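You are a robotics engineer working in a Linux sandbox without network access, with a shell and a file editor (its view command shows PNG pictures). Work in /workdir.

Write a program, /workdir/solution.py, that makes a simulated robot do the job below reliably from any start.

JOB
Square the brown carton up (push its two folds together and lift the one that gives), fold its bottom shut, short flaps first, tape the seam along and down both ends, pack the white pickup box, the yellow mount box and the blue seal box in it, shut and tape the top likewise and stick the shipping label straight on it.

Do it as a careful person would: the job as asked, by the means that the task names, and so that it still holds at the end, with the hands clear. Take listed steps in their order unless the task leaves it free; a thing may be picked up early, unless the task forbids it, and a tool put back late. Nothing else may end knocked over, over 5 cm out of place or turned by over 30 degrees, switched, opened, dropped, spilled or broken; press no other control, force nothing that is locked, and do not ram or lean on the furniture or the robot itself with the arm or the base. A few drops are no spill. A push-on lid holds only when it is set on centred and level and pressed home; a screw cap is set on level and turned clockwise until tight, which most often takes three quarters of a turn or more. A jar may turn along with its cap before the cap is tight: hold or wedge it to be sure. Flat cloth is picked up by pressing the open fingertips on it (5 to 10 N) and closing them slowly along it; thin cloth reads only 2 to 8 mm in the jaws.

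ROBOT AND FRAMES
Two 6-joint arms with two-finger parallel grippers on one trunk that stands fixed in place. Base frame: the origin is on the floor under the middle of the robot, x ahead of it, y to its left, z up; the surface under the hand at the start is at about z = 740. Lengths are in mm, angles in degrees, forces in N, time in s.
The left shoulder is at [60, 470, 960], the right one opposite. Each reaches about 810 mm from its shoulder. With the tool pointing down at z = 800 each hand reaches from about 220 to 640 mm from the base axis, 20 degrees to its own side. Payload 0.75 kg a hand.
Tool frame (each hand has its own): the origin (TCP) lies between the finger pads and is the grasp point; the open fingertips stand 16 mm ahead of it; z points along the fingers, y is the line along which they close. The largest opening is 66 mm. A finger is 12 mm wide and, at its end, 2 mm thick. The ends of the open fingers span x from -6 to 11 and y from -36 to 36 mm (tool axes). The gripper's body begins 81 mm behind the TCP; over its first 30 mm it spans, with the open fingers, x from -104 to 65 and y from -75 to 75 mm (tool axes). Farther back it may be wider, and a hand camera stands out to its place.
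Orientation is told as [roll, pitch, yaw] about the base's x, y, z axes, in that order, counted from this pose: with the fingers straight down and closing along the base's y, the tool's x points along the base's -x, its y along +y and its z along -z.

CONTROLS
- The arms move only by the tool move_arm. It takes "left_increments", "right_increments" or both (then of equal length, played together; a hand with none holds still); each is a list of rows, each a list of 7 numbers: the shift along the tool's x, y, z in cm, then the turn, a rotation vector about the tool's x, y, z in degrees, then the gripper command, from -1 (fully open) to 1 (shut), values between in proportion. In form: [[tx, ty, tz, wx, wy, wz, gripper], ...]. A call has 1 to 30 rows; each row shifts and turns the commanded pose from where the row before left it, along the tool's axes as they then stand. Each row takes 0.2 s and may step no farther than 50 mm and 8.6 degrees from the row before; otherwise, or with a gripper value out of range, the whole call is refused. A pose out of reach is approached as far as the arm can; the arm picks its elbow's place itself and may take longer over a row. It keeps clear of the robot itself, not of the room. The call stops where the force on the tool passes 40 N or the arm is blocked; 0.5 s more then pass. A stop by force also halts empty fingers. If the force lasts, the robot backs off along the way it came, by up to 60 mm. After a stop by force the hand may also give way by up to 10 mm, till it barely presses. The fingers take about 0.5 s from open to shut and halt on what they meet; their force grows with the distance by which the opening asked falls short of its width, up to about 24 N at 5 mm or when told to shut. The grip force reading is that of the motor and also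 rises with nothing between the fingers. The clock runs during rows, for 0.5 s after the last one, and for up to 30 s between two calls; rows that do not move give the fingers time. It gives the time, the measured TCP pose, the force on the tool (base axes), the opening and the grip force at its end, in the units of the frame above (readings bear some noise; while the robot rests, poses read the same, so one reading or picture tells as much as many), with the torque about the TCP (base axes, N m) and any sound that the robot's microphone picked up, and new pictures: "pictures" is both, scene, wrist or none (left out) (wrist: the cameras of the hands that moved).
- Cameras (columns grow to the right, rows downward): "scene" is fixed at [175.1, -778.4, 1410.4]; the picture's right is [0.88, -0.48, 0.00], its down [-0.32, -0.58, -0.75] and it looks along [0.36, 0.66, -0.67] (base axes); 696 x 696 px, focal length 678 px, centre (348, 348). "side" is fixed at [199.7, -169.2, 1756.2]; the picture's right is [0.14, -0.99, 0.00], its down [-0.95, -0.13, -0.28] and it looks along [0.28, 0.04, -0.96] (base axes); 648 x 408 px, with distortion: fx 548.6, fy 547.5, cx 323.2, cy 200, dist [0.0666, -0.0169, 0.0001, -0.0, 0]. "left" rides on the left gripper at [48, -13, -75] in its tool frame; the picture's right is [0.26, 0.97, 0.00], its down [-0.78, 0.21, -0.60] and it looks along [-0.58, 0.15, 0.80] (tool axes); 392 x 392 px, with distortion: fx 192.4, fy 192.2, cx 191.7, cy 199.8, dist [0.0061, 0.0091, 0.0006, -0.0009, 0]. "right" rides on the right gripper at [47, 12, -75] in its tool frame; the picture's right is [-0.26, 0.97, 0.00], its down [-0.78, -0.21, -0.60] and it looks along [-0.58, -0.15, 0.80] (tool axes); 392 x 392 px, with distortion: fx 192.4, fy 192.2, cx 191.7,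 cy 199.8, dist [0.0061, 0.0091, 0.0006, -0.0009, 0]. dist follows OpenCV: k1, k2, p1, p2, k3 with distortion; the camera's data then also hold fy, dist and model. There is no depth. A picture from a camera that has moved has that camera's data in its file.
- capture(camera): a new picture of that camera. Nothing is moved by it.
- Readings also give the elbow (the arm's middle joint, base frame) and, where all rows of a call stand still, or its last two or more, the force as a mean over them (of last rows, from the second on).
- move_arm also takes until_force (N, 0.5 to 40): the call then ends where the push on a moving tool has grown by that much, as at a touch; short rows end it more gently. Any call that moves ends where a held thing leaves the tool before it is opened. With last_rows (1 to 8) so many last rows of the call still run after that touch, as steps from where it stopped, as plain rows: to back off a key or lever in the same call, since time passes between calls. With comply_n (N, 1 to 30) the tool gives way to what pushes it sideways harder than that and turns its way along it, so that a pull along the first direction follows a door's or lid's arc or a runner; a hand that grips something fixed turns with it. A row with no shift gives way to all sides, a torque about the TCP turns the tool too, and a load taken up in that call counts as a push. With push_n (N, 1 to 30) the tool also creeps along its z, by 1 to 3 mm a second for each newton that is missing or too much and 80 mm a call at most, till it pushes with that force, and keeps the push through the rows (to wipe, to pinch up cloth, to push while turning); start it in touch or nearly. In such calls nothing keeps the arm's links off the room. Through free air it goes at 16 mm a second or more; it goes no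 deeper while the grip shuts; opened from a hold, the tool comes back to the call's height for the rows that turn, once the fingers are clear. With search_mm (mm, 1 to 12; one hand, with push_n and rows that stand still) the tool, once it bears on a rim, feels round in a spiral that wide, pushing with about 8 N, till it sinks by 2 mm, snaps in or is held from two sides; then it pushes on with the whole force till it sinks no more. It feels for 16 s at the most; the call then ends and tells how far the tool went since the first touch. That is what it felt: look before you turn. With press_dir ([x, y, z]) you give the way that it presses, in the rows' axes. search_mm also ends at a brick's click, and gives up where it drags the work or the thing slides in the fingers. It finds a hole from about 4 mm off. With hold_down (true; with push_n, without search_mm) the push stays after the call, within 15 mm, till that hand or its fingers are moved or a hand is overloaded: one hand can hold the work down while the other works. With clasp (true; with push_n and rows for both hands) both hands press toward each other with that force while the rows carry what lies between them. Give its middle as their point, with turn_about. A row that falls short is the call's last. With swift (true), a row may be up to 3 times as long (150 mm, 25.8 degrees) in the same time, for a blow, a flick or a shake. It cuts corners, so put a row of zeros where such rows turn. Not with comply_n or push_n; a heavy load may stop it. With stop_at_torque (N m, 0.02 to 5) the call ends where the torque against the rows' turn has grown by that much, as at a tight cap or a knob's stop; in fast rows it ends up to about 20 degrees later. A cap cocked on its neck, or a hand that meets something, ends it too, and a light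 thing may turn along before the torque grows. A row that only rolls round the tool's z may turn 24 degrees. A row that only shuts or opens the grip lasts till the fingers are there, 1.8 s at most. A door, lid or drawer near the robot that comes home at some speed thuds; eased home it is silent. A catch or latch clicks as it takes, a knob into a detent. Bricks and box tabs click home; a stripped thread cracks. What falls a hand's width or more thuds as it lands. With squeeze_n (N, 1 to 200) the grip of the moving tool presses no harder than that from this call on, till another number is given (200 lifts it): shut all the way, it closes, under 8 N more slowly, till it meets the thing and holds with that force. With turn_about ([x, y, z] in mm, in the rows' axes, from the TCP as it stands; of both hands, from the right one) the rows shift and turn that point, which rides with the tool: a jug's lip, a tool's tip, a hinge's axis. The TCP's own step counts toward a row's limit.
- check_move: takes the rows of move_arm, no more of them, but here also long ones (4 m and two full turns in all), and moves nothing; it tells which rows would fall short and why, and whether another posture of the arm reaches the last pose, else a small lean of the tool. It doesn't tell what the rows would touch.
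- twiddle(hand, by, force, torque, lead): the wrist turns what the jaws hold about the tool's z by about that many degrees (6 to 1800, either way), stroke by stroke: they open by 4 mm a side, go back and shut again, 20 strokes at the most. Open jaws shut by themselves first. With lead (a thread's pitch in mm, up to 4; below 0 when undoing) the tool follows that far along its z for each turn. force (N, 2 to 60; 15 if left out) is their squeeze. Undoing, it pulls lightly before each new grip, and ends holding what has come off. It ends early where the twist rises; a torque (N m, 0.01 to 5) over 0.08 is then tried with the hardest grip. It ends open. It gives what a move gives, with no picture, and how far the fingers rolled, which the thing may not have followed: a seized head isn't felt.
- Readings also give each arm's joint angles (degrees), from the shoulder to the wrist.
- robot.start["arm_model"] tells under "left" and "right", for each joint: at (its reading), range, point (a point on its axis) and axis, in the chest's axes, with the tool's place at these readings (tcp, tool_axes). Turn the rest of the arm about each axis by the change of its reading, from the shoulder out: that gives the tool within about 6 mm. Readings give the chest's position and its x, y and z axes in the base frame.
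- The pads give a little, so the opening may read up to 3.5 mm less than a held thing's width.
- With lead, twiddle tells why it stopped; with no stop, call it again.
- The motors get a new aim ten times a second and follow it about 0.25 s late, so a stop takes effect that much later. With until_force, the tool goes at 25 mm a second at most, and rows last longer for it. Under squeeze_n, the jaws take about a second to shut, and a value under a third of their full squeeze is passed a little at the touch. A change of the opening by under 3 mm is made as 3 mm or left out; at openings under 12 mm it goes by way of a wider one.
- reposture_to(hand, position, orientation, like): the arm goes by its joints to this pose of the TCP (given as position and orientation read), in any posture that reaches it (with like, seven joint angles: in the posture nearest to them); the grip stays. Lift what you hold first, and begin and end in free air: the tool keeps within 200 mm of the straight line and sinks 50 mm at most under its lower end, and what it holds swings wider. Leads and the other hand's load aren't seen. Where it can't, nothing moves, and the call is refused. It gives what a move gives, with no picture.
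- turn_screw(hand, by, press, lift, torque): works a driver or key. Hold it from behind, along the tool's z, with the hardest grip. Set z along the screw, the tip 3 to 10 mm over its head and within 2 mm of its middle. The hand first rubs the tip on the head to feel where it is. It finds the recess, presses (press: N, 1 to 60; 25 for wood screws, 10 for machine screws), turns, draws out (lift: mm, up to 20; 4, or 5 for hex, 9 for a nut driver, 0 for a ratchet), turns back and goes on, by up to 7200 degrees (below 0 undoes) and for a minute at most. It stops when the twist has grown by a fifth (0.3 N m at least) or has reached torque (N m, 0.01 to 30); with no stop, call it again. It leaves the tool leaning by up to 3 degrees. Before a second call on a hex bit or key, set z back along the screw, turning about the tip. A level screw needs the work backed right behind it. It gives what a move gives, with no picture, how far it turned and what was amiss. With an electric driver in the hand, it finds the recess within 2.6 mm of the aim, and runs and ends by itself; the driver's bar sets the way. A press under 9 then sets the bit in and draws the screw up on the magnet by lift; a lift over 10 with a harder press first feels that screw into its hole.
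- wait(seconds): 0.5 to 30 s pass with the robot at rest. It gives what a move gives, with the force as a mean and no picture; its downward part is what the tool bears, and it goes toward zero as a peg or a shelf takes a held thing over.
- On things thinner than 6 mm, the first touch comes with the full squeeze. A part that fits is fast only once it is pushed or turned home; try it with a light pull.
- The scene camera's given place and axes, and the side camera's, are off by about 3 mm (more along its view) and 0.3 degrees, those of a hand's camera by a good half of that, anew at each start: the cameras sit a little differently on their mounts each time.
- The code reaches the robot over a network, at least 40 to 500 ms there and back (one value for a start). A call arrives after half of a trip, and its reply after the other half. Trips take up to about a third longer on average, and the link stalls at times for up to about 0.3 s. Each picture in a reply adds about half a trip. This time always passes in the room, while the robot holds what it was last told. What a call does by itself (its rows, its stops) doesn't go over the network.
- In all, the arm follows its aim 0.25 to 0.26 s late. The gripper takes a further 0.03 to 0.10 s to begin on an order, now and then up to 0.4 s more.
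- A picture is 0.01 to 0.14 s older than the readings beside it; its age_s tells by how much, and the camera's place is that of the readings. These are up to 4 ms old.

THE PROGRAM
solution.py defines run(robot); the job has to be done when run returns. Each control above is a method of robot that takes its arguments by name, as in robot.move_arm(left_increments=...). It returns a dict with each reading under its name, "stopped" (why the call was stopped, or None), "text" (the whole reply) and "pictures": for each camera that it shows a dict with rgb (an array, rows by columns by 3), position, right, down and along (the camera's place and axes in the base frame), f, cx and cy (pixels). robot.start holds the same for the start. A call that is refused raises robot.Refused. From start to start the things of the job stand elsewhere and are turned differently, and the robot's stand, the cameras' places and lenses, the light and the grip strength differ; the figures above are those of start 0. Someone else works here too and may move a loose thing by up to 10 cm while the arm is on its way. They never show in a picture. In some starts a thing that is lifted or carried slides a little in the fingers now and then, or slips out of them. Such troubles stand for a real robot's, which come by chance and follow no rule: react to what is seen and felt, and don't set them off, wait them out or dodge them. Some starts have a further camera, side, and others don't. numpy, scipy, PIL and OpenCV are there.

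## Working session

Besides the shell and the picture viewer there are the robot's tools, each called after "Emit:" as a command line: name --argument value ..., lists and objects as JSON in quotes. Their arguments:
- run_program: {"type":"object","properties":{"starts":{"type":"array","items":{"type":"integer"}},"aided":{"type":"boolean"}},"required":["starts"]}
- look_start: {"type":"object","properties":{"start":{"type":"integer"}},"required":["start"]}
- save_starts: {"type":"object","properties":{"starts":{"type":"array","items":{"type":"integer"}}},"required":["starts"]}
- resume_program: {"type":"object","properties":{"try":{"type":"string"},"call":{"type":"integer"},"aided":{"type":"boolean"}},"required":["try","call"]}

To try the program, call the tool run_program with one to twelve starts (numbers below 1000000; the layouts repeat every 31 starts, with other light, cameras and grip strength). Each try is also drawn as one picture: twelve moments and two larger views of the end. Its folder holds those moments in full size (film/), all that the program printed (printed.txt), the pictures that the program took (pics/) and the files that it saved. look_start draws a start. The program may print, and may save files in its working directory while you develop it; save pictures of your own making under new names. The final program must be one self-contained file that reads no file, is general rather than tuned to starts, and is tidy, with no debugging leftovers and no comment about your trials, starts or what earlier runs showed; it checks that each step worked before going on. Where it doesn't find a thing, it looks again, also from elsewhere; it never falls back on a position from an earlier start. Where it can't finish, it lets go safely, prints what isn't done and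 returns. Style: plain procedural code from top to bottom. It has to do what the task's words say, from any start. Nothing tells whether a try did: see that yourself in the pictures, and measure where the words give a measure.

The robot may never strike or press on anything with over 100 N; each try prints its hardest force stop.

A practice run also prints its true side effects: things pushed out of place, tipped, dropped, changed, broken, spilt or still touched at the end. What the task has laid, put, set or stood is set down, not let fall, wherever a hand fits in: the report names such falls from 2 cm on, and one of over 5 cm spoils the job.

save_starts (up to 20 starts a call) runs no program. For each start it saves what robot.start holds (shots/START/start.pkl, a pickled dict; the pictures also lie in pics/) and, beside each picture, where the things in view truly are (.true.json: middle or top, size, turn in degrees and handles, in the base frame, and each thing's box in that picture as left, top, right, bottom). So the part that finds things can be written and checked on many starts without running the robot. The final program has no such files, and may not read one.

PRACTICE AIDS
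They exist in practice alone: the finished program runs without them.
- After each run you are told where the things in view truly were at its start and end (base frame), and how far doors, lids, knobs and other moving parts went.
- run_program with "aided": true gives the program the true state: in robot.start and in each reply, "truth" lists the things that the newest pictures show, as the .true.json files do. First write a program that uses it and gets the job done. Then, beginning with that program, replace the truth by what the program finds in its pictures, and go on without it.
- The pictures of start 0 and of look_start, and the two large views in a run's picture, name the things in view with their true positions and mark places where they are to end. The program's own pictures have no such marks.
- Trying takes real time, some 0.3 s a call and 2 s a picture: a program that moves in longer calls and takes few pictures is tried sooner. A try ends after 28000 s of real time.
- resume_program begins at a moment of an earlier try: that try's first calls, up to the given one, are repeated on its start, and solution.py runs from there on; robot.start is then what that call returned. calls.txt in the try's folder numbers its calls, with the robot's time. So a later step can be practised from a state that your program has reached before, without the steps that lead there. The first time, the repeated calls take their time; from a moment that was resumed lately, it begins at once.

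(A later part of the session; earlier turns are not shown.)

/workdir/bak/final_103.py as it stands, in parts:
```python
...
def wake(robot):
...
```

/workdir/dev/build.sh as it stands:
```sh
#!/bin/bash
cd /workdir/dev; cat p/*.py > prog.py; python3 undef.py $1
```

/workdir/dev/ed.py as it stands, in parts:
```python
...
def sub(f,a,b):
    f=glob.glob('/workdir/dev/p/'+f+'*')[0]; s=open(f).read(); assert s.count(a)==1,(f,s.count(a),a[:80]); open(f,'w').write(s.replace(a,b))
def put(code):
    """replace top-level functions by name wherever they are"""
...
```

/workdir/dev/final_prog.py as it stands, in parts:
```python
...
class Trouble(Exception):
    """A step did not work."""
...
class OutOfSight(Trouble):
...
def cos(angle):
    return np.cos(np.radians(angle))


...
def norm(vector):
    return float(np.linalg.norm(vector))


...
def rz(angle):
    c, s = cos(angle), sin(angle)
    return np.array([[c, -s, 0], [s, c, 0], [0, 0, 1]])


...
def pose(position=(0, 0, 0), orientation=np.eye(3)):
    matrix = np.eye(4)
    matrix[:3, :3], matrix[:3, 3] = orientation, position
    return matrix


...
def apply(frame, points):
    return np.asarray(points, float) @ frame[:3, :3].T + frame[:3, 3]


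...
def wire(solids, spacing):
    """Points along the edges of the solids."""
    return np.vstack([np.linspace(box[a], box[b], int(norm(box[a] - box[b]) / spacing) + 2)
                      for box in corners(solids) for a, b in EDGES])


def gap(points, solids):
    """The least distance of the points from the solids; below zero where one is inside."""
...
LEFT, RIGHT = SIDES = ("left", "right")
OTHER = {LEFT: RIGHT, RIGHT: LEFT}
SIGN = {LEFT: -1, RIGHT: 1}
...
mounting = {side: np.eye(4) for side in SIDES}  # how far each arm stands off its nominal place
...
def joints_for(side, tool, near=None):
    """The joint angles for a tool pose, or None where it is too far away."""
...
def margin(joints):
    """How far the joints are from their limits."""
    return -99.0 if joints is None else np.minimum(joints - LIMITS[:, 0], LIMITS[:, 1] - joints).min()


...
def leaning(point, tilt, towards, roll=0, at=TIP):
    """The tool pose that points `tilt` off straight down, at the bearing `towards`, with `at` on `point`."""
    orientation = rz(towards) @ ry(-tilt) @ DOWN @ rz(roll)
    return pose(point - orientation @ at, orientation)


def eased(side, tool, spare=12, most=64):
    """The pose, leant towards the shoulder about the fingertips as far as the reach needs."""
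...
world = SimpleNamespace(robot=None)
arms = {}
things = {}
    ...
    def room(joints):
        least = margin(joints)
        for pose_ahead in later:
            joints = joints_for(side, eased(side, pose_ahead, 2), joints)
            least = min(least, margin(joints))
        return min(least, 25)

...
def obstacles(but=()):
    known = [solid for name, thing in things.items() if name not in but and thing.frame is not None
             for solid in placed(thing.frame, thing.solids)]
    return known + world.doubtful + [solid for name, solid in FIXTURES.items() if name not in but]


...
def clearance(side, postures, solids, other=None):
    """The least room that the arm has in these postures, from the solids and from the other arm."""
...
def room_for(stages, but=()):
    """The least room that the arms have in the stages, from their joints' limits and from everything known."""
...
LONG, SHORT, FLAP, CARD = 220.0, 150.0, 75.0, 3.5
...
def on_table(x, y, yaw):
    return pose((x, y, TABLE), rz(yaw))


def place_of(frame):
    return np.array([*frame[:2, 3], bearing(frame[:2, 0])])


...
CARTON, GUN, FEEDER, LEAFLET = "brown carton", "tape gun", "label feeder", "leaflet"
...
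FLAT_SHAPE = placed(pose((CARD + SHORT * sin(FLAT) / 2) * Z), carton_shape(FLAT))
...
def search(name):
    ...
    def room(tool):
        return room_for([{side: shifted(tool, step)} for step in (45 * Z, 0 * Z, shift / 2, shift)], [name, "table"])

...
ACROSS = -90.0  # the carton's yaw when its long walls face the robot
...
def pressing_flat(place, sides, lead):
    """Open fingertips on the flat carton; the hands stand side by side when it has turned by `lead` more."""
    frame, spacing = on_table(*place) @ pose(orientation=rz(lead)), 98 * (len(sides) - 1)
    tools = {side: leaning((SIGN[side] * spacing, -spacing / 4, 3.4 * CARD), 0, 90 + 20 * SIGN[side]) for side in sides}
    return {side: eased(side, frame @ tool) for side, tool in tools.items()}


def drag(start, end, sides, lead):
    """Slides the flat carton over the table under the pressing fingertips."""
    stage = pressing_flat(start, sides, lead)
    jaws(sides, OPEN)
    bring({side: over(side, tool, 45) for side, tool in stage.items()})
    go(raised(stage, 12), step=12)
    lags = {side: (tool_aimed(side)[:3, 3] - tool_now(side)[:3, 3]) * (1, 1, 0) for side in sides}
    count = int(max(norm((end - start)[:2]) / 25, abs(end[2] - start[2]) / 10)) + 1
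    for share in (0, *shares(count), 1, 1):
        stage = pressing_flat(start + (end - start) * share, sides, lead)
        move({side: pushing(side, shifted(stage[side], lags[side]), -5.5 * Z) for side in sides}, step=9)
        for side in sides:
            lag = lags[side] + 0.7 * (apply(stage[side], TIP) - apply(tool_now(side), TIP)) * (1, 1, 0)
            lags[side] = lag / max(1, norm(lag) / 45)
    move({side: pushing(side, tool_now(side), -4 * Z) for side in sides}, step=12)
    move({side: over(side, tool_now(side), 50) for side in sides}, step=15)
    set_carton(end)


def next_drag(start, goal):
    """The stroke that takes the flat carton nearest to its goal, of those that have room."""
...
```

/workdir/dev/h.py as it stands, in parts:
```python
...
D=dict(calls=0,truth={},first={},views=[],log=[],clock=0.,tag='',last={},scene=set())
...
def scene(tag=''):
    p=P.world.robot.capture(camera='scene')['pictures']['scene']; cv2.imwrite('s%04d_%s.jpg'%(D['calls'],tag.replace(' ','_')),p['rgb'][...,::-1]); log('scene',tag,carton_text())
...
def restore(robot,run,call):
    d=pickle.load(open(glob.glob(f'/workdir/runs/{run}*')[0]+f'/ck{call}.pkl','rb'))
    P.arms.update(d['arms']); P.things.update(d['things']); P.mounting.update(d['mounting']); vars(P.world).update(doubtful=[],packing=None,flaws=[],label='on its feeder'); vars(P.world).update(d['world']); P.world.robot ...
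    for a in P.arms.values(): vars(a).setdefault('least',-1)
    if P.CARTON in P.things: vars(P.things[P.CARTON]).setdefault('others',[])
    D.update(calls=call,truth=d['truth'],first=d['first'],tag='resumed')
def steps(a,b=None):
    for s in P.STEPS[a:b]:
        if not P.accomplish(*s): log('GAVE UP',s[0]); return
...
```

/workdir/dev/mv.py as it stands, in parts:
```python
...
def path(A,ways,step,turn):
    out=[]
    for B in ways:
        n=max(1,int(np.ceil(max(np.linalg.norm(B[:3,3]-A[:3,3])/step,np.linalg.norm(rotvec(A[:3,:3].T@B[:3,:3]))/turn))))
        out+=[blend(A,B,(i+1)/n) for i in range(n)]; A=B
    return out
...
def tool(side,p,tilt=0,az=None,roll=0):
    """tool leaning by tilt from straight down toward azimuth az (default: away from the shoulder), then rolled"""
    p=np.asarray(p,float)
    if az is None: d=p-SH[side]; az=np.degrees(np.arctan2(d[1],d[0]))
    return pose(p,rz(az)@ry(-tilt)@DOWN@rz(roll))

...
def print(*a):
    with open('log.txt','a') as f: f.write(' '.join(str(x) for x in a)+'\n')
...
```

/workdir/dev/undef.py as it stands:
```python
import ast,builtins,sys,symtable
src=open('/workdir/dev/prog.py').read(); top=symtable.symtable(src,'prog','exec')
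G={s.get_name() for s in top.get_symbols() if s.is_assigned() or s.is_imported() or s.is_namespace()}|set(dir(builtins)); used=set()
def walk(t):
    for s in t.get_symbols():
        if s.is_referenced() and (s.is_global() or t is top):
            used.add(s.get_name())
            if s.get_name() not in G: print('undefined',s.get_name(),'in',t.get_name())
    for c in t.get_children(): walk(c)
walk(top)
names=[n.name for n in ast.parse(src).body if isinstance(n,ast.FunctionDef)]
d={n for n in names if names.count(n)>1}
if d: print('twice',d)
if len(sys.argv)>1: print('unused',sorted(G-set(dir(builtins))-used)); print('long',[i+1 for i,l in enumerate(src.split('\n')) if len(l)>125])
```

```bash
cd /workdir; cat > solution.py <<'E'
import sys; sys.path.insert(0,'/workdir/dev')
from h import *
@guard
def run(robot):
    D['scene']={P.CARTON}
    P.wake(robot); steps(0,3); scene('end')
E
```

```text
(no output)
```

Emit:
run_program --starts '[264]' --aided true

```text
start 264: the program ran to its end; ended at 501 s after 294 calls; force stops 0; side effects: none; picture: runs/104_start264/film.png
truly, at the start (base frame, mm): brown carton middle [485.0, -73.0, 742.0], turned -78.0 degrees; white pickup box middle [391.0, -503.0, 757.0], turned -72.0 degrees; brown carton inside top [441.0, -83.0, 818.0], turned -78.0 degrees; yellow mount box middle [398.0, 241.0, 760.0], turned -95.0 degrees; blue seal box middle [364.0, 99.0, 755.0], turned -164.0 degrees; shipping label middle [599.0, -443.0, 815.0], turned -75.0 degrees; brown carton left bottom flap middle [394.0, -57.0, 748.0], turned to 0.0 degrees (shut 90.0, open 0.0); brown carton left wall middle [477.0, -39.0, 748.0], turned to 2.0 degrees (shut 90.0, open 0.0); brown carton front bottom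 flap middle [398.0, -92.0, 742.0], turned to 0.0 degrees (shut 90.0, open 0.0); brown carton back bottom flap middle [430.0, -238.0, 751.0], turned to 0.0 degrees (shut 90.0, open 0.0); label feeder middle [624.0, -437.0, 777.0], turned -75.0 degrees; brown carton left top flap middle [560.0, -21.0, 748.0], turned to 0.0 degrees (shut 90.0, open 0.0); brown carton back wall middle [517.0, -220.0, 751.0], turned to 178.0 degrees (shut 90.0, open 0.0); brown carton front top flap middle [571.0, -54.0, 742.0], turned to 0.0 degrees (shut 90.0, open 0.0); red tape gun middle [556.0, 228.0, 769.0], turned -85.0 degrees; brown carton back top flap middle [603.0, -201.0, 751.0], turned to 0.0 degrees (shut 90.0, open 0.0)
truly, at the end (base frame, mm): white pickup box middle [391.0, -503.0, 757.0], turned -72.0 degrees; brown carton inside top [373.0, -46.0, 818.0], turned -77.0 degrees; yellow mount box middle [391.0, 358.0, 760.0], turned -95.0 degrees; blue seal box middle [330.0, 419.0, 755.0], turned -119.0 degrees; shipping label middle [599.0, -443.0, 815.0], turned -75.0 degrees
truly, parts that move: brown carton left bottom flap turns from 90 (shut) to 0 (open) degrees: 0 at the start, 0 to 0 on the way, 0 at the end; brown carton left wall turns from 90 (shut) to 0 (open) degrees: 2 at the start, 2 to 2 on the way, 2 at the end; brown carton front bottom flap turns from 90 (shut) to 0 (open) degrees: 0 at the start, 0 to 0 on the way, 0 at the end; brown carton back bottom flap turns from 90 (shut) to 0 (open) degrees: 0 at the start, 0 to 0 on the way, 0 at the end; brown carton left top flap turns from 90 (shut) to 0 (open) degrees: 0 at the start, 0 to 0 on the way, 0 at the end; brown carton back wall turns from 90 (shut) to 0 (open) degrees: 178 at the start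, 178 to 178 on the way, 178 at the end; brown carton front top flap turns from 90 (shut) to 0 (open) degrees: 0 at the start, 0 to 0 on the way, 0 at the end; brown carton back top flap turns from 90 (shut) to 0 (open) degrees: 0 at the start, 0 to 0 on the way, 0 at the end
```

```bash
cd /workdir; cp bak/final_103.py solution.py; cut -c1-200 runs/104_start264/log.txt | tail -50; ls runs/104_start264
```

```text
101 186 tape gun [559 232 -84] 2 err [3 4 1]
107 196 tape gun [559 232 -85] 1.38 err [3 4 0]
113 205 >> put left
120 215 >> move_away yellow box left
120 215 >> pick yellow box left
124 221 yellow box [398 243 85] 2 err [0 2 0]
130 233 yellow box [398 243 85] 2 err [-0 2 0]
135 241 >> put left
141 251 >> move_away blue box left
141 251 >> pick blue box left
145 256 blue box [365 103 17] 2 err [1 4 1]
152 271 blue box [366 101 17] 2 err [2 2 1]
156 278 STOP stopped in row 5 (left hand): the held thing left the tool; the commanded pose is now the measured o
156 278 SAY Taking it up again: the blue box slipped out of the left hand. [('pick', 1291), ('move', 387), ('check_grips', 297)]
157 278 scene trouble true [501 -146 -78] z746 sk2 
158 280 >> pick blue box left
162 284 blue box [364 104 17] 2 err [1 2 1]
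167 290 blue box [365 104 17] 2 err [2 2 1]
172 298 >> put left
190 329 brown carton [503 -142 -77 2] 1.22 true [501 -146 -78] z746 sk2 
191 329 scene brown carton true  sk87 
191 329 >> drag
216 369 brown carton [435 -106 -77 2] 1.24 true [434 -109 -77] z746 sk2 
217 369 scene brown carton true  sk87 
217 369 SAY Could not square the carton up: the flat carton cannot be slid into place. [('square_up', 1615), ('slide_into_place', 1511), ('next_drag', 1501)]
218 369 scene trouble true  sk87 
218 369 >> free_hands
230 392 brown carton [436 -106 -76 2] 1.20 true [434 -109 -77] z746 sk2 
231 392 scene brown carton true  sk87 
241 413 brown carton [436 -106 -76 2] 1.20 true [434 -109 -77] z746 sk2 
242 413 scene brown carton true  sk87 
242 413 SAY Could not square the carton up: the flat carton cannot be slid into place. [('square_up', 1615), ('slide_into_place', 1511), ('next_drag', 1501)]
243 413 scene trouble true  sk87 
243 413 >> free_hands
255 436 brown carton [436 -106 -77 2] 1.20 true [434 -109 -77] z746 sk2 
256 436 scene brown carton true  sk87 
266 456 brown carton [436 -106 -76 2] 1.21 true [434 -109 -77] z746 sk2 
267 456 scene brown carton true  sk87 
267 456 SAY Could not square the carton up: the flat carton cannot be slid into place. [('square_up', 1615), ('slide_into_place', 1511), ('next_drag', 1501)]
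268 456 scene trouble true  sk87 
268 456 >> free_hands
280 479 brown carton [436 -106 -76 2] 1.20 true [434 -109 -77] z746 sk2 
281 479 scene brown carton true  sk87 
291 499 brown carton [436 -106 -76 2] 1.20 true [434 -109 -77] z746 sk2 
292 499 scene brown carton true  sk87 
292 499 SAY Could not square the carton up: the flat carton cannot be slid into place. [('square_up', 1615), ('slide_into_place', 1511), ('next_drag', 1501)]
293 499 scene trouble true  sk87 
293 499 GAVE UP square the carton up
294 499 scene end true  sk87 
294 499 end, real 767 s, cpu 36
calls.txt
ck0.pkl
ck113.pkl
ck120.pkl
ck135.pkl
ck141.pkl
ck158.pkl
ck172.pkl
ck191.pkl
ck218.pkl
ck243.pkl
ck268.pkl
ck97.pkl
data.pkl
film
film.png
log.txt
pics
printed.txt
s0157_trouble.jpg
s0191_brown_carton.jpg
s0217_brown_carton.jpg
s0218_trouble.jpg
s0231_brown_carton.jpg
s0242_brown_carton.jpg
s0243_trouble.jpg
s0256_brown_carton.jpg
s0267_brown_carton.jpg
s0268_trouble.jpg
s0281_brown_carton.jpg
s0292_brown_carton.jpg
s0293_trouble.jpg
s0294_end.jpg
solution.py
```

```bash
cd /workdir/dev; cat > t_drag.py <<'E'
import sys; sys.path.insert(0,'/workdir/dev')
from h import *
from itertools import product
restore(None,'104_start264',218)
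print('spot',P.world.spot,'flat',P.world.flat_place,'dodge',P.world.dodge)
for n,t in P.things.items(): print(n,P.place_of(t.frame))
start=P.place_of(P.things[P.CARTON].frame); goal=P.world.flat_place
solids=P.obstacles([P.CARTON,'table','stand']); edges=P.wire(P.FLAT_SHAPE[::3]+P.FLAT_SHAPE[1::3],40)
turn=np.clip(goal[2]-start[2],-35,35)
for along,sw,tu,sides in product((1,0),(1,0),(1,.5,0),(P.SIDES,[P.RIGHT],[P.LEFT])):
    end=start+np.array([along,sw,0])*(goal-start)+(0,0,tu*turn)
    if len(sides)==1 and tu: continue
    places,lead=np.linspace(start,end,4),P.ACROSS-(start[2]+end[2])/2
    st=[P.pressing_flat(p,sides,lead) for p in places]
    print(along,sw,tu,sides,'tilt',[round(max(np.degrees(np.arccos(-s[k][2,2])) for s in st)) for k in sides],'gap %.0f'%min(P.gap(P.apply(P.on_table(*p),edges),solids) for p in places[1:]),'room %.0f'%P.room_for(st,[P.CARTON,'table']))
E
python3 t_drag.py; grep -h -A1 ">> drag" /workdir/runs/*/log.txt | grep -c drag
```

```text
spot [416.  32.] flat [ 431. -105.  -90.] dodge 0
brown carton [ 435. -106.  -77.]
label feeder [ 603. -438.   15.]
tape gun [570. 340. -54.]
white box [ 396. -499.  -71.]
yellow box [389. 360.  86.]
blue box [329. 420.  62.]
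1 1 1 ('left', 'right') tilt [2, 0] gap 116 room 2
1 1 0.5 ('left', 'right') tilt [1, 0] gap 117 room 2
1 1 0 ('left', 'right') tilt [1, 0] gap 118 room 0
1 1 0 ['right'] tilt [0] gap 118 room 71
1 1 0 ['left'] tilt [27] gap 118 room -7
1 0 1 ('left', 'right') tilt [2, 0] gap 116 room 1
1 0 0.5 ('left', 'right') tilt [1, 0] gap 116 room 1
1 0 0 ('left', 'right') tilt [1, 0] gap 118 room 1
1 0 0 ['right'] tilt [0] gap 118 room 71
1 0 0 ['left'] tilt [27] gap 118 room -7
0 1 1 ('left', 'right') tilt [3, 0] gap 115 room 2
0 1 0.5 ('left', 'right') tilt [2, 0] gap 116 room 1
0 1 0 ('left', 'right') tilt [1, 0] gap 118 room 1
0 1 0 ['right'] tilt [0] gap 118 room 70
0 1 0 ['left'] tilt [27] gap 118 room -7
0 0 1 ('left', 'right') tilt [3, 0] gap 115 room 2
0 0 0.5 ('left', 'right') tilt [2, 0] gap 115 room -0
0 0 0 ('left', 'right') tilt [1, 0] gap 117 room 1
0 0 0 ['right'] tilt [0] gap 117 room 71
0 0 0 ['left'] tilt [27] gap 117 room -7
174
```

```bash
cd /workdir/dev; cat >> t_drag.py <<'E'
print()
for y in (-106,-90,-70,-50):
  for x in (410,435,460):
    st=P.pressing_flat(np.array([x,y,-77.]),P.SIDES,-6.5); J={s:P.joints_for(s,t) for s,t in st.items()}
    print(x,y,J['left'],J['right'],'margins %.1f %.1f'%(P.margin(J['left']),P.margin(J['right'])),'to solids',[round(P.clearance(s,[J[s]],P.obstacles([P.CARTON,'table']),P.REST)) for s in P.SIDES],'to other',[round(P.clearance(s,[J[s]],[],J[P.OTHER[s]])) for s in P.SIDES], st['left'][:3,3], st['right'][:3,3])
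print({s:P.mounting[s][:3,3] for s in P.SIDES},{s:P.arms[s].offset for s in P.SIDES})
E
python3 t_drag.py | tail -14
```

```text
410 -106 [57. 61. 46. -0. 74. 43.] [ 38.  34. 100.  -0.  46.  12.] margins 8.7 35.6 to solids [93, 96] to other [23, 23] [378. -12. 768.] [ 400. -205.  768.]
435 -106 [55. 67. 35. -0. 79. 41.] [36. 37. 95. -0. 49. 10.] margins 3.4 32.9 to solids [93, 96] to other [23, 23] [403. -12. 768.] [ 425. -205.  768.]
460 -106 [53. 66. 35. -0. 75. 39.] [34. 40. 89. -0. 52.  8.] margins 3.5 29.9 to solids [93, 96] to other [29, 29] [427. -11. 768.] [ 450. -205.  768.]
410 -90 [56. 57. 53. -0. 70. 42.] [40. 36. 98. -0. 47. 13.] margins 12.5 34.2 to solids [93, 96] to other [23, 23] [378.   4. 768.] [ 400. -189.  768.]
435 -90 [54. 62. 45. -0. 74. 40.] [38. 39. 92. -0. 50. 11.] margins 8.3 31.5 to solids [93, 96] to other [23, 23] [403.   4. 768.] [ 425. -189.  768.]
460 -90 [52. 66. 37. -0. 77. 38.] [36. 42. 86. -0. 53. 10.] margins 4.2 28.5 to solids [93, 96] to other [25, 25] [428.   4. 768.] [ 450. -189.  768.]
410 -70 [55. 54. 61. -0. 66. 41.] [42. 38. 94. -0. 49. 15.] margins 16.5 32.4 to solids [93, 96] to other [23, 23] [378.  24. 768.] [ 400. -169.  768.]
435 -70 [53. 57. 54. -0. 69. 39.] [40. 40. 88. -0. 52. 13.] margins 12.9 29.6 to solids [93, 96] to other [23, 23] [403.  24. 768.] [ 425. -169.  768.]
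460 -70 [51. 61. 45. -0. 74. 37.] [38. 43. 82. -0. 55. 11.] margins 8.5 26.6 to solids [93, 96] to other [23, 23] [428.  24. 768.] [ 450. -169.  768.]
410 -50 [53. 50. 68. -0. 62. 40.] [44. 40. 90. -0. 51. 17.] margins 19.9 30.4 to solids [93, 96] to other [23, 23] [378.  44. 768.] [ 400. -149.  768.]
435 -50 [51. 53. 62. -0. 66. 38.] [41. 42. 84. -0. 54. 15.] margins 16.7 27.6 to solids [93, 96] to other [23, 23] [403.  44. 768.] [ 425. -149.  768.]
460 -50 [49. 57. 54. -0. 69. 36.] [40. 46. 78. -0. 57. 13.] margins 12.9 24.5 to solids [93, 96] to other [23, 23] [428.  44. 768.] [ 450. -149.  768.]
{'left': array([ 4., -9.,  3.]), 'right': array([6., 5., 4.])} {'left': array([-0.,  1.,  0., -1.,  0., -0.]), 'right': array([ 1.,  1.,  0., -1., -2.,  2.])}
```

```bash
cd /workdir/dev; nproc; cat ed.py; cat > t_drag.py <<'E'
# the stroke planner from many places, with errors of the strokes: counts dead ends
import sys; sys.path.insert(0,'/workdir/dev')
from h import *
from multiprocessing import Pool
restore(None,'104_start264',218)
for n in list(P.things):
    if n!=P.CARTON: del P.things[n]
def one(seed):
    g=np.random.default_rng(seed)
    for s in P.SIDES: P.mounting[s]=P.pose(g.normal(0,6,3))
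    goal=np.array([g.uniform(405,460),g.choice([-105,-105,-90,-60,0,30]),-90.])
    at=np.array([g.uniform(280,520),g.uniform(-230,20),-90+g.uniform(-35,35)-(55*(seed%10==0))]); first=at.copy(); used=[]
    for k in range(9):
        if (np.abs(goal-at)<(12,15,5)).all(): return 'ok',k,used
        try: r=P.next_drag(at,goal)
        except P.Trouble: return 'dead',k,(first.round(),at.round(),goal.round())
        end,sides=r[:2]; used.append((len(sides),*r[3:])); at=end+g.normal(0,1,3)*(4,4,2 if len(sides)==2 else 5)
    return 'loop',9,(first.round(),at.round(),goal.round())
if __name__=='__main__':
    R=Pool(4).map(one,range(int(sys.argv[1])))
    from collections import Counter
    print(Counter(r[0] for r in R),Counter(r[1] for r in R if r[0]=='ok'),Counter(u for r in R if r[0]=='ok' for u in r[2]))
    for r in [r for r in R if r[0]!='ok'][:12]: print(r)
E
time python3 t_drag.py 300; grep -h -E "flat_place|room " /workdir/runs/102*/log.txt | head -14
```

```text
2
import re,glob
def sub(f,a,b):
    f=glob.glob('/workdir/dev/p/'+f+'*')[0]; s=open(f).read(); assert s.count(a)==1,(f,s.count(a),a[:80]); open(f,'w').write(s.replace(a,b))
def put(code):
    """replace top-level functions by name wherever they are"""
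    for part in re.split(r'\n\n\n(?=def )',code.strip('\n')):
        name=re.match(r'def (\w+)',part).group(1); hit=0
        for f in sorted(glob.glob('/workdir/dev/p/*.py')):
            s=open(f).read(); m=re.search(r'^def %s\(.*?\n(?=\n*(?:[^\s)]|\Z))'%name,s,re.S|re.M)
            if m: open(f,'w').write(s[:m.start()]+part.rstrip('\n')+'\n'+s[m.end():]); hit+=1; last=f; prev=name
        if not hit:
            s=open(last).read(); m=re.search(r'^def %s\(.*?\n(?=\n*(?:[^\s)]|\Z))'%prev,s,re.S|re.M); open(last,'w').write(s[:m.end()]+'\n\n'+part.rstrip('\n')+'\n'+s[m.end():]); prev=name
def drop(name):
    for f in sorted(glob.glob('/workdir/dev/p/*.py')):
        s=open(f).read(); m=re.search(r'^def %s\(.*?\n(?=[^\s)]|\Z)'%name,s,re.S|re.M)
        if m: open(f,'w').write(s[:m.start()]+s[m.end():])
Counter({'ok': 250, 'dead': 50}) Counter({1: 115, 2: 91, 3: 30, 4: 11, 5: 3}) Counter({(2,): 333, (1,): 113})
('dead', 1, (array([ 412., -223.,  -72.]), array([ 453., -108.,  -73.]), array([ 451., -105.,  -90.])))
('dead', 0, (array([508., -75., -99.]), array([508., -75., -99.]), array([409., -60., -90.])))
('dead', 2, (array([ 284., -166.,  -83.]), array([ 441., -107.,  -67.]), array([ 439., -105.,  -90.])))
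('dead', 3, (array([355.,  -1., -60.]), array([ 444., -104.,  -96.]), array([ 448., -105.,  -90.])))
('dead', 2, (array([ 408.,  -34., -102.]), array([ 460., -108.,  -95.]), array([ 453., -105.,  -90.])))
('dead', 1, (array([ 339., -194., -102.]), array([ 435.,  -92., -108.]), array([434., -90., -90.])))
('dead', 1, (array([ 324., -203.,  -66.]), array([ 463., -101.,  -66.]), array([ 459., -105.,  -90.])))
('dead', 0, (array([506., -63., -71.]), array([506., -63., -71.]), array([413.,  30., -90.])))
('dead', 1, (array([ 424.,  -47., -172.]), array([ 426., -104., -136.]), array([ 431., -105.,  -90.])))
('dead', 1, (array([ 465., -177., -118.]), array([ 439., -109., -118.]), array([ 437., -105.,  -90.])))
('dead', 2, (array([ 402., -202.,  -63.]), array([ 451., -103.,  -58.]), array([ 448., -105.,  -90.])))
('dead', 0, (array([ 520.,  -38., -105.]), array([ 520.,  -38., -105.]), array([ 450., -105.,  -90.])))
real	0m25.926s
user	0m49.849s
sys	0m0.119s
```

```bash
cd /workdir/dev; cat > /tmp/e.py <<'E'
from ed import *
put('''
def pressing_flat(place, sides, lead, aside):
    """Open fingertips on the flat carton, off its middle by `aside`; they are side by side after `lead` more turn."""
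    frame, spacing = on_table(*place) @ pose(aside * X, rz(lead)), 98 * (len(sides) - 1)
    tools = {side: leaning((SIGN[side] * spacing, -spacing / 4, 3.4 * CARD), 0, 90 + 20 * SIGN[side]) for side in sides}
    return {side: eased(side, frame @ tool) for side, tool in tools.items()}


def next_drag(start, goal):
    """The stroke that takes the flat carton nearest to its goal, of those that have room; off centre only if need be."""
    solids, edges, choice = obstacles([CARTON, "table", "stand"]), wire(FLAT_SHAPE[::3] + FLAT_SHAPE[1::3], 40), []
    turn = np.clip(goal[2] - start[2], -35, 35)
    for along, sideways, turning, sides in product((1, 0.5, 0), (1, 0.5, 0), (1, 0.5, 0), (SIDES, [RIGHT], [LEFT])):
        end = start + np.array([along, sideways, 0]) * (goal - start) + (0, 0, turning * turn)
        if (len(sides) == 2 or not turning) and norm((end - start) * (1, 1, 4)) > 8:
            choice.append((norm((goal - end) * (1, 1, 4)) + 20 * (len(sides) == 1), end, sides))
    for off_centre, (_, end, sides) in product((0, -1, 1), sorted(choice, key=lambda entry: entry[0])):
        places, lead = np.linspace(start, end, 4), ACROSS - (start[2] + end[2]) / 2
        aside = off_centre * (40 if len(sides) == 2 else 90)
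        stages = [pressing_flat(place, sides, lead, aside) for place in places]
        if (max(abs(tool[2, 2] + 1) for stage in stages for tool in stage.values()) < 1 - cos(12)
                and min(gap(apply(on_table(*place), edges), solids) for place in places[1:]) > 3
                and room_for(stages, [CARTON, "table"]) > 10):
            return end, sides, lead, aside
    raise Trouble("the flat carton cannot be slid into place")
''')
sub('5_','def drag(start, end, sides, lead):','def drag(start, end, sides, lead, aside):')
sub('5_','stage = pressing_flat(start, sides, lead)','stage = pressing_flat(start, sides, lead, aside)')
sub('5_','stage = pressing_flat(start + (end - start) * share, sides, lead)','stage = pressing_flat(start + (end - start) * share, sides, lead, aside)')
E
PYTHONPATH=. python3 /tmp/e.py; ./build.sh x; python3 t_drag.py 300
```

```text
unused ['box_look', 'run', 'standing']
long []
Counter({'ok': 290, 'dead': 10}) Counter({1: 119, 2: 113, 3: 34, 4: 18, 5: 4, 6: 2}) Counter({(2, 0): 360, (1, 0): 147, (2, -40): 40, (1, 90): 3, (2, 40): 1})
('dead', 2, (array([ 408.,  -34., -102.]), array([ 460., -108.,  -95.]), array([ 453., -105.,  -90.])))
('dead', 1, (array([ 424.,  -47., -172.]), array([ 426., -104., -136.]), array([ 431., -105.,  -90.])))
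('dead', 1, (array([ 465., -177., -118.]), array([ 439., -109., -118.]), array([ 437., -105.,  -90.])))
('dead', 1, (array([ 421., -165., -123.]), array([ 436., -105., -128.]), array([ 438., -105.,  -90.])))
('dead', 1, (array([ 377., -144., -115.]), array([ 457.,  -99., -114.]), array([ 458., -105.,  -90.])))
('dead', 2, (array([ 434., -138., -125.]), array([ 438.,  -94., -133.]), array([441., -90., -90.])))
('dead', 1, (array([ 288., -205., -100.]), array([ 439., -106., -112.]), array([ 435., -105.,  -90.])))
('dead', 1, (array([ 484., -190., -158.]), array([ 438.,  -99., -154.]), array([ 437., -105.,  -90.])))
('dead', 1, (array([ 388., -142., -108.]), array([ 454., -102., -110.]), array([ 452., -105.,  -90.])))
('dead', 2, (array([ 459., -225., -158.]), array([ 422., -107., -156.]), array([ 423., -105.,  -90.])))
```

```bash
cd /workdir/dev; cat > /tmp/e.py <<'E'
from ed import *
put('''
def next_drag(start, goal):
    """The stroke that takes the flat carton nearest to its goal, of those that have room.

    Only both hands together can turn it, so it is turned as soon as they reach it, or else brought nearer to them.
    """
    solids, edges, choice = obstacles([CARTON, "table", "stand"]), wire(FLAT_SHAPE[::3] + FLAT_SHAPE[1::3], 40), []
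    turn = np.clip(goal[2] - start[2], -35, 35)
    for along, sideways, turning, sides in product((1, 0.5, 0), (1, 0.5, 0), (1, 0.5, 0), (SIDES, [RIGHT], [LEFT])):
        end = start + np.array([along, sideways, 0]) * (goal - start) + (0, 0, turning * turn)
        if (len(sides) == 2 or not turning) and norm((end - start) * (1, 1, 4)) > 8:
            askew = abs(turn) > 5 and not turning
            choice.append((norm((goal - end) * (1, 1, 4)) + 20 * (len(sides) == 1) + 100 * askew, end, sides))
    strokes = list(product((0, -1, 1), sorted(choice, key=lambda entry: entry[0])))
    for off_centre, (_, end, sides) in strokes + [(0, (0, start + (-20, 50, 0), [RIGHT]))]:
        places, lead = np.linspace(start, end, 4), ACROSS - (start[2] + end[2]) / 2
        aside = off_centre * (40 if len(sides) == 2 else 90)
        stages = [pressing_flat(place, sides, lead, aside) for place in places]
        if (max(abs(tool[2, 2] + 1) for stage in stages for tool in stage.values()) < 1 - cos(12)
                and min(gap(apply(on_table(*place), edges), solids) for place in places[1:]) > 3
                and room_for(stages, [CARTON, "table"]) > 10):
            return end, sides, lead, aside
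    raise Trouble("the flat carton cannot be slid into place")
''')
E
PYTHONPATH=. python3 /tmp/e.py; ./build.sh x; python3 t_drag.py 600
```

```text
unused ['box_look', 'run', 'standing']
long []
Counter({'ok': 600}) Counter({1: 254, 2: 228, 3: 67, 4: 30, 5: 13, 6: 4, 7: 3, 8: 1}) Counter({(2, 0): 715, (1, 0): 328, (2, -40): 93, (1, 90): 6, (2, 40): 6, (1, -90): 1})
```

```bash
cd /workdir/dev; cat dall; cat dry.py; cat t_shove.py; cat lay.py; ls /workdir/runs/*/ck9*.pkl | wc -l
```

```text
#!/bin/bash
cd /workdir/dev; (python3 dryrun.py 0 1 4 5 7 8 9 10 11 12 15 > /tmp/a.txt & python3 dryrun.py 16 20 21 22 23 24 25 26 28 30 > /tmp/b.txt; wait; cat /tmp/a.txt /tmp/b.txt) > /tmp/c.txt; echo ok: $(grep " ok " /tmp/c.txt | cut -d' ' -f1); grep FAIL /tmp/c.txt | cut -c1-200 | head -6
# dry run of solution.py against an ideal arm: dry.py START | dry.py RUNPREFIX CALL
import sys,os,glob,importlib.util
sys.path.insert(0,'/workdir/dev')
from col import *
class Mock:
    class Refused(Exception): pass
    def __init__(s,st):
        s.start=st; s.T={k:read_pose(st,k) for k in SIDES}; s.q={k:q6(st,k) for k in SIDES}; s.o={k:st[k+'_opening'] for k in SIDES}; s.t=0
    def rep(s):
        r={'stopped':None,'clock':s.t,'text':'','pictures':s.start.get('pictures',{}),'truth':s.start.get('truth')}
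        for k in SIDES:
            q=s.q[k]; r.update({k+'_position':list(s.T[k][:3,3]),k+'_orientation':list(to_rpy(s.T[k][:3,:3])),k+'_joint angles':[q[0],q[1],0,*q[2:]],k+'_force':[0,0,0],k+'_mean force':[0,0,0],k+'_torque':[0,0,0],k+'_opening':s.o[k],k+'_gripper_force':0})
        return r
    def move_arm(s,**kw):
        import mv; worst=[999,999,999]
        for i in range(max(len(kw.get(k+'_increments') or []) for k in SIDES)):
          for k in SIDES:
            for row in (kw.get(k+'_increments') or [])[i:i+1]:
                assert np.linalg.norm(row[:3])<=5.001 and (np.linalg.norm(row[3:6])<=8.6 or np.hypot(row[3],row[4])<1e-6),row
                s.T[k]=s.T[k]@pose(np.array(row[:3])*10,rotm(row[3:6])); s.q[k]=ik(k,s.T[k],s.q[k]); s.o[k]=33*(1-row[6])
                worst[0]=min(worst[0],clear(s.T[k],s.o[k],[PLATFORM]))
          q={k:s.q[k]+mv.OFF[k] for k in SIDES}; T={k:fk(k,q[k]) for k in SIDES}
          worst[1]=min(worst[1],arms_gap(T['left'],T['right'],s.o['left'],s.o['right'],q['left'],q['right'],mv.S.get('gun')))
          if mv.S.get('gun') is not None and mv.S.get('solids'): worst[2]=min(worst[2],gap(apply(T['left']@mv.S['gun'],GUNPTS),mv.S['solids']))
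        if worst[0]<2 or worst[1]<22 or worst[2]<8:
            import traceback; print('line',[f.lineno for f in traceback.extract_stack() if f.filename.endswith('solution.py')],'platform %.0f arms %.0f gun %.0f'%tuple(worst))
        s.t+=0.8+0.2*max(len(kw.get(k+'_increments') or []) for k in SIDES); return s.rep()
    def capture(s,camera): return {'pictures':{camera:None},'truth':s.start.get('truth')}
    def wait(s,seconds): return s.rep()
if len(sys.argv)==2:
    st=pickle.load(open(f'/workdir/shots/{sys.argv[1]}/start.pkl','rb')); st['truth']=[t for f in glob.glob(f'/workdir/shots/{sys.argv[1]}/pics/*.true.json') for t in json.load(open(f))['things']]
else:
    L=pickle.load(open(sorted(glob.glob(f'/workdir/runs/{sys.argv[1]}*'))[-1]+'/log.pkl','rb')); c=float(sys.argv[2]); st=dict(L[-1]['r'] if c<0 else [l for l in L if l['r']['clock']<=c+0.05][-1]['r']); st['truth']=st.get('truth') or json.load(open(sorted(glob.glob(f'/workdir/runs/{sys.argv[1]}*/pics/*scene.true.json')+glob.glob('/workdir/shots/10/pics/*scene.true.json'))[0]))['things']
os.makedirs('/tmp/dry',exist_ok=True); os.chdir('/tmp/dry'); open('log.txt','w')
sp=importlib.util.spec_from_file_location('sol','/workdir/solution.py'); m=importlib.util.module_from_spec(sp); sp.loader.exec_module(m)
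R=Mock(st); m.run(R); t=open('log.txt').read()
print('DRY',t[t.find('ERROR'):][-500:] if 'ERROR' in t else 'ok %.0f s'%R.t)
# t_shove.py layout : mock run; at each measurement a fork displaces the carton and must finish this step and the next
from dryrun import *
n=int(sys.argv[1]); fake(n); r=Mock(n); P.wake(r); P.note=lambda *a:None; said=[]
def say(t):
    tb=sys.exc_info()[2]; said.append(t[t.find(':')+2:][:60]+str([x.name for x in traceback.extract_tb(tb) if 'prog' in x.filename][1:][-5:]))
P.say=say; S=dict(child=None,k=0,step=0); _mc=P.measure_carton
SH=[(40,-80,-10),(-30,-60,10),(50,60,8),(-30,70,-12),(75,0,0),(24,-17,-5),(-24,17,5)]
def mc(*a,**k):
    _mc(*a,**k)
    if S['child'] is None:
        S['k']+=1; fn=traceback.extract_stack()[-2].name
        if P.things[P.CARTON].skew<15: return
        for sh in SH:
            pid=os.fork()
            if pid==0:
                S['child']=(S['k'],fn,sh,S['step']); P.set_carton(P.place_of(P.things[P.CARTON].frame)+sh); said.clear(); return
            os.waitpid(pid,0)
P.measure_carton=mc
for i,(what,step) in enumerate(P.STEPS):
    S['step']=i; ok=P.accomplish(what,step)
    if S['child'] and (not ok or i>S['child'][3] or i==len(P.STEPS)-1):
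        if said: print(n,*S['child'][:3],'ok' if ok else 'FAIL '+what,said[0],said[-1] if len(said)>1 and said[-1]!=said[0] else '',flush=True)
        os._exit(0)
print(n,'done',S['k'],said)
import sys,glob,json,pickle,os,numpy as np
sys.path.insert(0,'/workdir/dev')
import prog as P
NAMES={P.FEEDER:'shipping label',P.GUN:'red tape gun','white box':'white pickup box','yellow box':'yellow mount box','blue box':'blue seal box',P.LEAFLET:'leaflet'}
def truth(n):
    T={}
    for f in sorted(glob.glob(f'/workdir/shots/{n}/pics/*.true.json')):
        for t in json.load(open(f))['things']: T[t['name']]=t
    if os.path.exists('/workdir/dev/layouts.pkl'): T.update(pickle.load(open('/workdir/dev/layouts.pkl','rb')).get(n,{}))
    return T
def flat_truth(T):
    t=T['brown carton inside']; y=t['yaw']; return np.r_[np.array(t['top'][:2])+(P.rz(y)@[75,44.5,0])[:2],y]
def frame(T,name):
    t=T.get(NAMES[name])
    if not t: return None
    F=P.on_table(*t['centre'][:2],t['yaw']+90*(name==P.FEEDER))
    return F@P.pose([0,-96,0],P.rz(90)) if name==P.LEAFLET else F
if __name__=='__main__':
    L=pickle.load(open('layouts.pkl','rb')) if os.path.exists('layouts.pkl') else {}
    for r in sorted(glob.glob('/workdir/runs/*/data.pkl')):
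        n=int(r.split('start')[1].split('/')[0].split('_')[0])%31
        if n in L and 'edge' in L[n]: continue
        d=pickle.load(open(r,'rb')); T=d.get('first') or (d['truth'] if '/06' in r else None)
        if T: L[n]=dict(T)
        if T and 'world' in d and 'table' in d['world']: L[n]['edge']=d['world']['table']
    pickle.dump(L,open('layouts.pkl','wb')); print(sorted(L),[n for n in range(31) if 'red tape gun' not in truth(n) or 'brown carton inside' not in truth(n)])
293
```

```bash
cd /workdir/dev; cat dryrun.py; python3 - <<'E'
import glob,collections,re
c=collections.defaultdict(list)
for d in sorted(glob.glob('/workdir/runs/*/log.txt')):
    t=open(d).read(); m=re.search(r'^(\d+) \d+ >> make_room',t,re.M)
    if m and int(d.split('/')[3][:3])>=86: c[int(d.split('start')[1].split('/')[0].split('_')[0])%31].append(d.split('/')[3][:3])
print({k:v for k,v in sorted(c.items())}); print([k for k in range(31) if k not in c])
E
ls /workdir/data | head -50 | tr '\n' ' '
```

```text
# whole job on the kinematic mock with perfect perception
import os; os.environ['OMP_NUM_THREADS']=os.environ['OPENBLAS_NUM_THREADS']='1'
import sys,traceback,time,numpy as np,cv2,pickle
from mock import *
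np.set_printoptions(suppress=True,precision=0,linewidth=200)
EDGE={0:328,8:328,30:285}
def fake(n):
    T=lay.truth(n)
    def find():
        P.things[P.CARTON]=P.SimpleNamespace(upright=False,skew=P.FLAT,flaps={},others=[]); f=lay.flat_truth(T); P.set_carton(f)
        for k in lay.NAMES:
            F=lay.frame(T,k)
            if F is None and k==P.GUN: F=P.on_table(600,280,-85)
            if F is not None: P.things[k]=P.SimpleNamespace(frame=F,solids=P.SHAPES[k])
        e=EDGE.get(n,min(f[0]-165,250)); P.world.table=T.get('edge',np.array([[e,-650],[880,-650],[880,500],[e,500]],np.float32))
    P.STEPS[0]=('find',find)
P.snapshot=lambda s:None
P.locate=lambda name,*a,**k:None if name==P.FEEDER and P.arms['right'].jaws==0 else P.things[name].frame
P.fit_carton=lambda views,state:(2,state)
def grip(sides,w,sq=200): P.jaws(sides,0,sq); return True
P.grip=grip
def whole():
    P.turn_to(P.ACROSS); seam=P.seam_frame()
    for side in P.SIDES:
        end=-P.SIGN[side]
        for x,tilt in ((P.END,50),(P.END/2,10)): P.look_at(side,P.apply(seam,end*x*P.X),tilt,P.bearing(-end*seam[:3,0]),170,0)
        P.rest(side)
    return True
P.tape_is_whole=whole
def lab():
    top=P.label_place(); P.look_at('left',top[:3,3],5,P.bearing(top[:3,3]-P.SHOULDER['left']),150); return (0,0,0)
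P.label_on_top=lab
_j=P.jaws
def jaws(sides,o,sq=200):
    _j(sides,o,sq)
    if o==0 and sq<200:
        for s in sides: P.arms[s].opening=3
P.jaws=jaws
_m=P.move
P.move=lambda *a,**k:_m(*a,**k)+'rip'
P.pushing=lambda side,tool,force,at=None:tool
import warnings; warnings.simplefilter('ignore')
_r=P.orders_for
LOW={}; NEAR={}
def rows_for(side,poses):
    q=P.arms[side].sent; fn=next(f.name for f in traceback.extract_stack()[::-1] if f.name not in('rows_for','move','go','<lambda>','<dictcomp>','settle','jaws','withdraw'))
    for T in poses:
        q=P.joints_for(side,T,q)
        if q is None: break
        m=min(P.margin(q),abs(q[4])+3)
        g=P.gap(P.arm_points(side,q)[0],[P.FIXTURES['stand']])
        if g<NEAR.get((fn,side),14): NEAR[fn,side]=g
        if m<LOW.get((fn,side),(99,))[0]: LOW[fn,side]=(m,q)
        if m<0: print('   joints',side,q); break
    return _r(side,poses)
P.orders_for=rows_for; P.HAND_WEIGHT=P.HAND_WEIGHT*0; P.FRICTION=P.FRICTION*0; P.GUN_WEIGHT=0
_t=P.travel
def travel(side,goal,*a,**k):
    try: return _t(side,goal,*a,**k)
    except P.Trouble as e:
        if 'no room' in str(e) or 'no free way' in str(e):
            end=goal if goal.ndim==1 else P.joints_for(side,goal); al=list(P.FIXTURES)+list(P.things)
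            raise P.Trouble(str(e)[:22]+str({n[:6]:round(c) for n in al+['other'] for c in [P.clearance(side,[end],P.obstacles([m for m in al if m!=n]))] if c<15}))
        raise
P.travel=travel
def dry(n,watch=None,verbose=False):
    fake(n); r=Mock(n); r.watch=watch; P.wake(r); t=time.time(); out=[]
    P.note=lambda *a:out.append(a) if a[0] in("plan","label way") else print(n,"WAY",r.what,traceback.extract_stack()[-3].name,"%.2f %.0f"%a[1:]) if a[0]=="way" and a[1]<0.6 else None
    try:
        for what,step in P.STEPS: r.what=what; step()
        print(n,'ok sim %.0f cpu %.0f'%(r.t,time.time()-t),*out[0][1:],*out[-1][1:])
    except P.Trouble as e:
        tb=traceback.extract_tb(sys.exc_info()[2]); print(n,'FAIL',what,[(x.name,x.lineno) for x in tb[1:] if 'prog' in x.filename][-4:],e,*(out[0][1:] if out else ()))
    if verbose:
        for k,(m,q) in LOW.items():
            if m<10: print('   ',*k,'%.0f'%m,q)
    if NEAR: print(n,'STAND',*['%s/%s %.0f'%(k[0],k[1][0],v) for k,v in NEAR.items()])
    LOW.clear(); NEAR.clear()
    return r
if __name__=='__main__':
    for n in sys.argv[1:]: dry(int(n),verbose=len(sys.argv)<3)
{1: ['086', '094', '098'], 2: ['088'], 3: ['086'], 4: ['086'], 5: ['086', '088', '098', '102'], 6: ['090', '102'], 7: ['086', '088', '090', '094', '102'], 8: ['086', '094', '102'], 9: ['086', '102'], 10: ['102'], 11: ['086', '102'], 12: ['086', '102'], 13: ['090', '098', '102'], 14: ['090', '094'], 15: ['088'], 16: ['090', '098', '104'], 17: ['090', '094'], 18: ['088', '090'], 19: ['090', '094'], 20: ['088', '094', '098', '098'], 21: ['086', '094', '098'], 22: ['088', '090', '094', '098'], 23: ['088', '090', '094', '098'], 25: ['088'], 26: ['088', '102'], 27: ['090', '094'], 28: ['088', '102'], 29: ['090', '094', '098'], 30: ['088', '102']}
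[0, 24]
082_start0.pkl 082_start10.pkl 082_start12.pkl 082_start21.pkl 082_start24.pkl 082_start3.pkl 082_start7.pkl 088_start15.pkl 088_start18.pkl 088_start2.pkl 088_start20.pkl 088_start22.pkl 088_start23.pkl 088_start25.pkl 088_start26.pkl 088_start28.pkl 088_start30.pkl 088_start5.pkl 088_start7.pkl 090_start13.pkl 090_start14.pkl 090_start16.pkl 090_start17.pkl 090_start18.pkl 090_start19.pkl 090_start22.pkl 090_start23.pkl 090_start27.pkl 090_start29.pkl 090_start6.pkl 090_start7.pkl 093_start100.pkl 093_start101.pkl 093_start102.pkl 093_start103.pkl 093_start104.pkl 093_start105.pkl 093_start106.pkl 093_start107.pkl 093_start108.pkl 093_start109.pkl 093_start110.pkl 093_start36.pkl inside.pk tape.pk 
```

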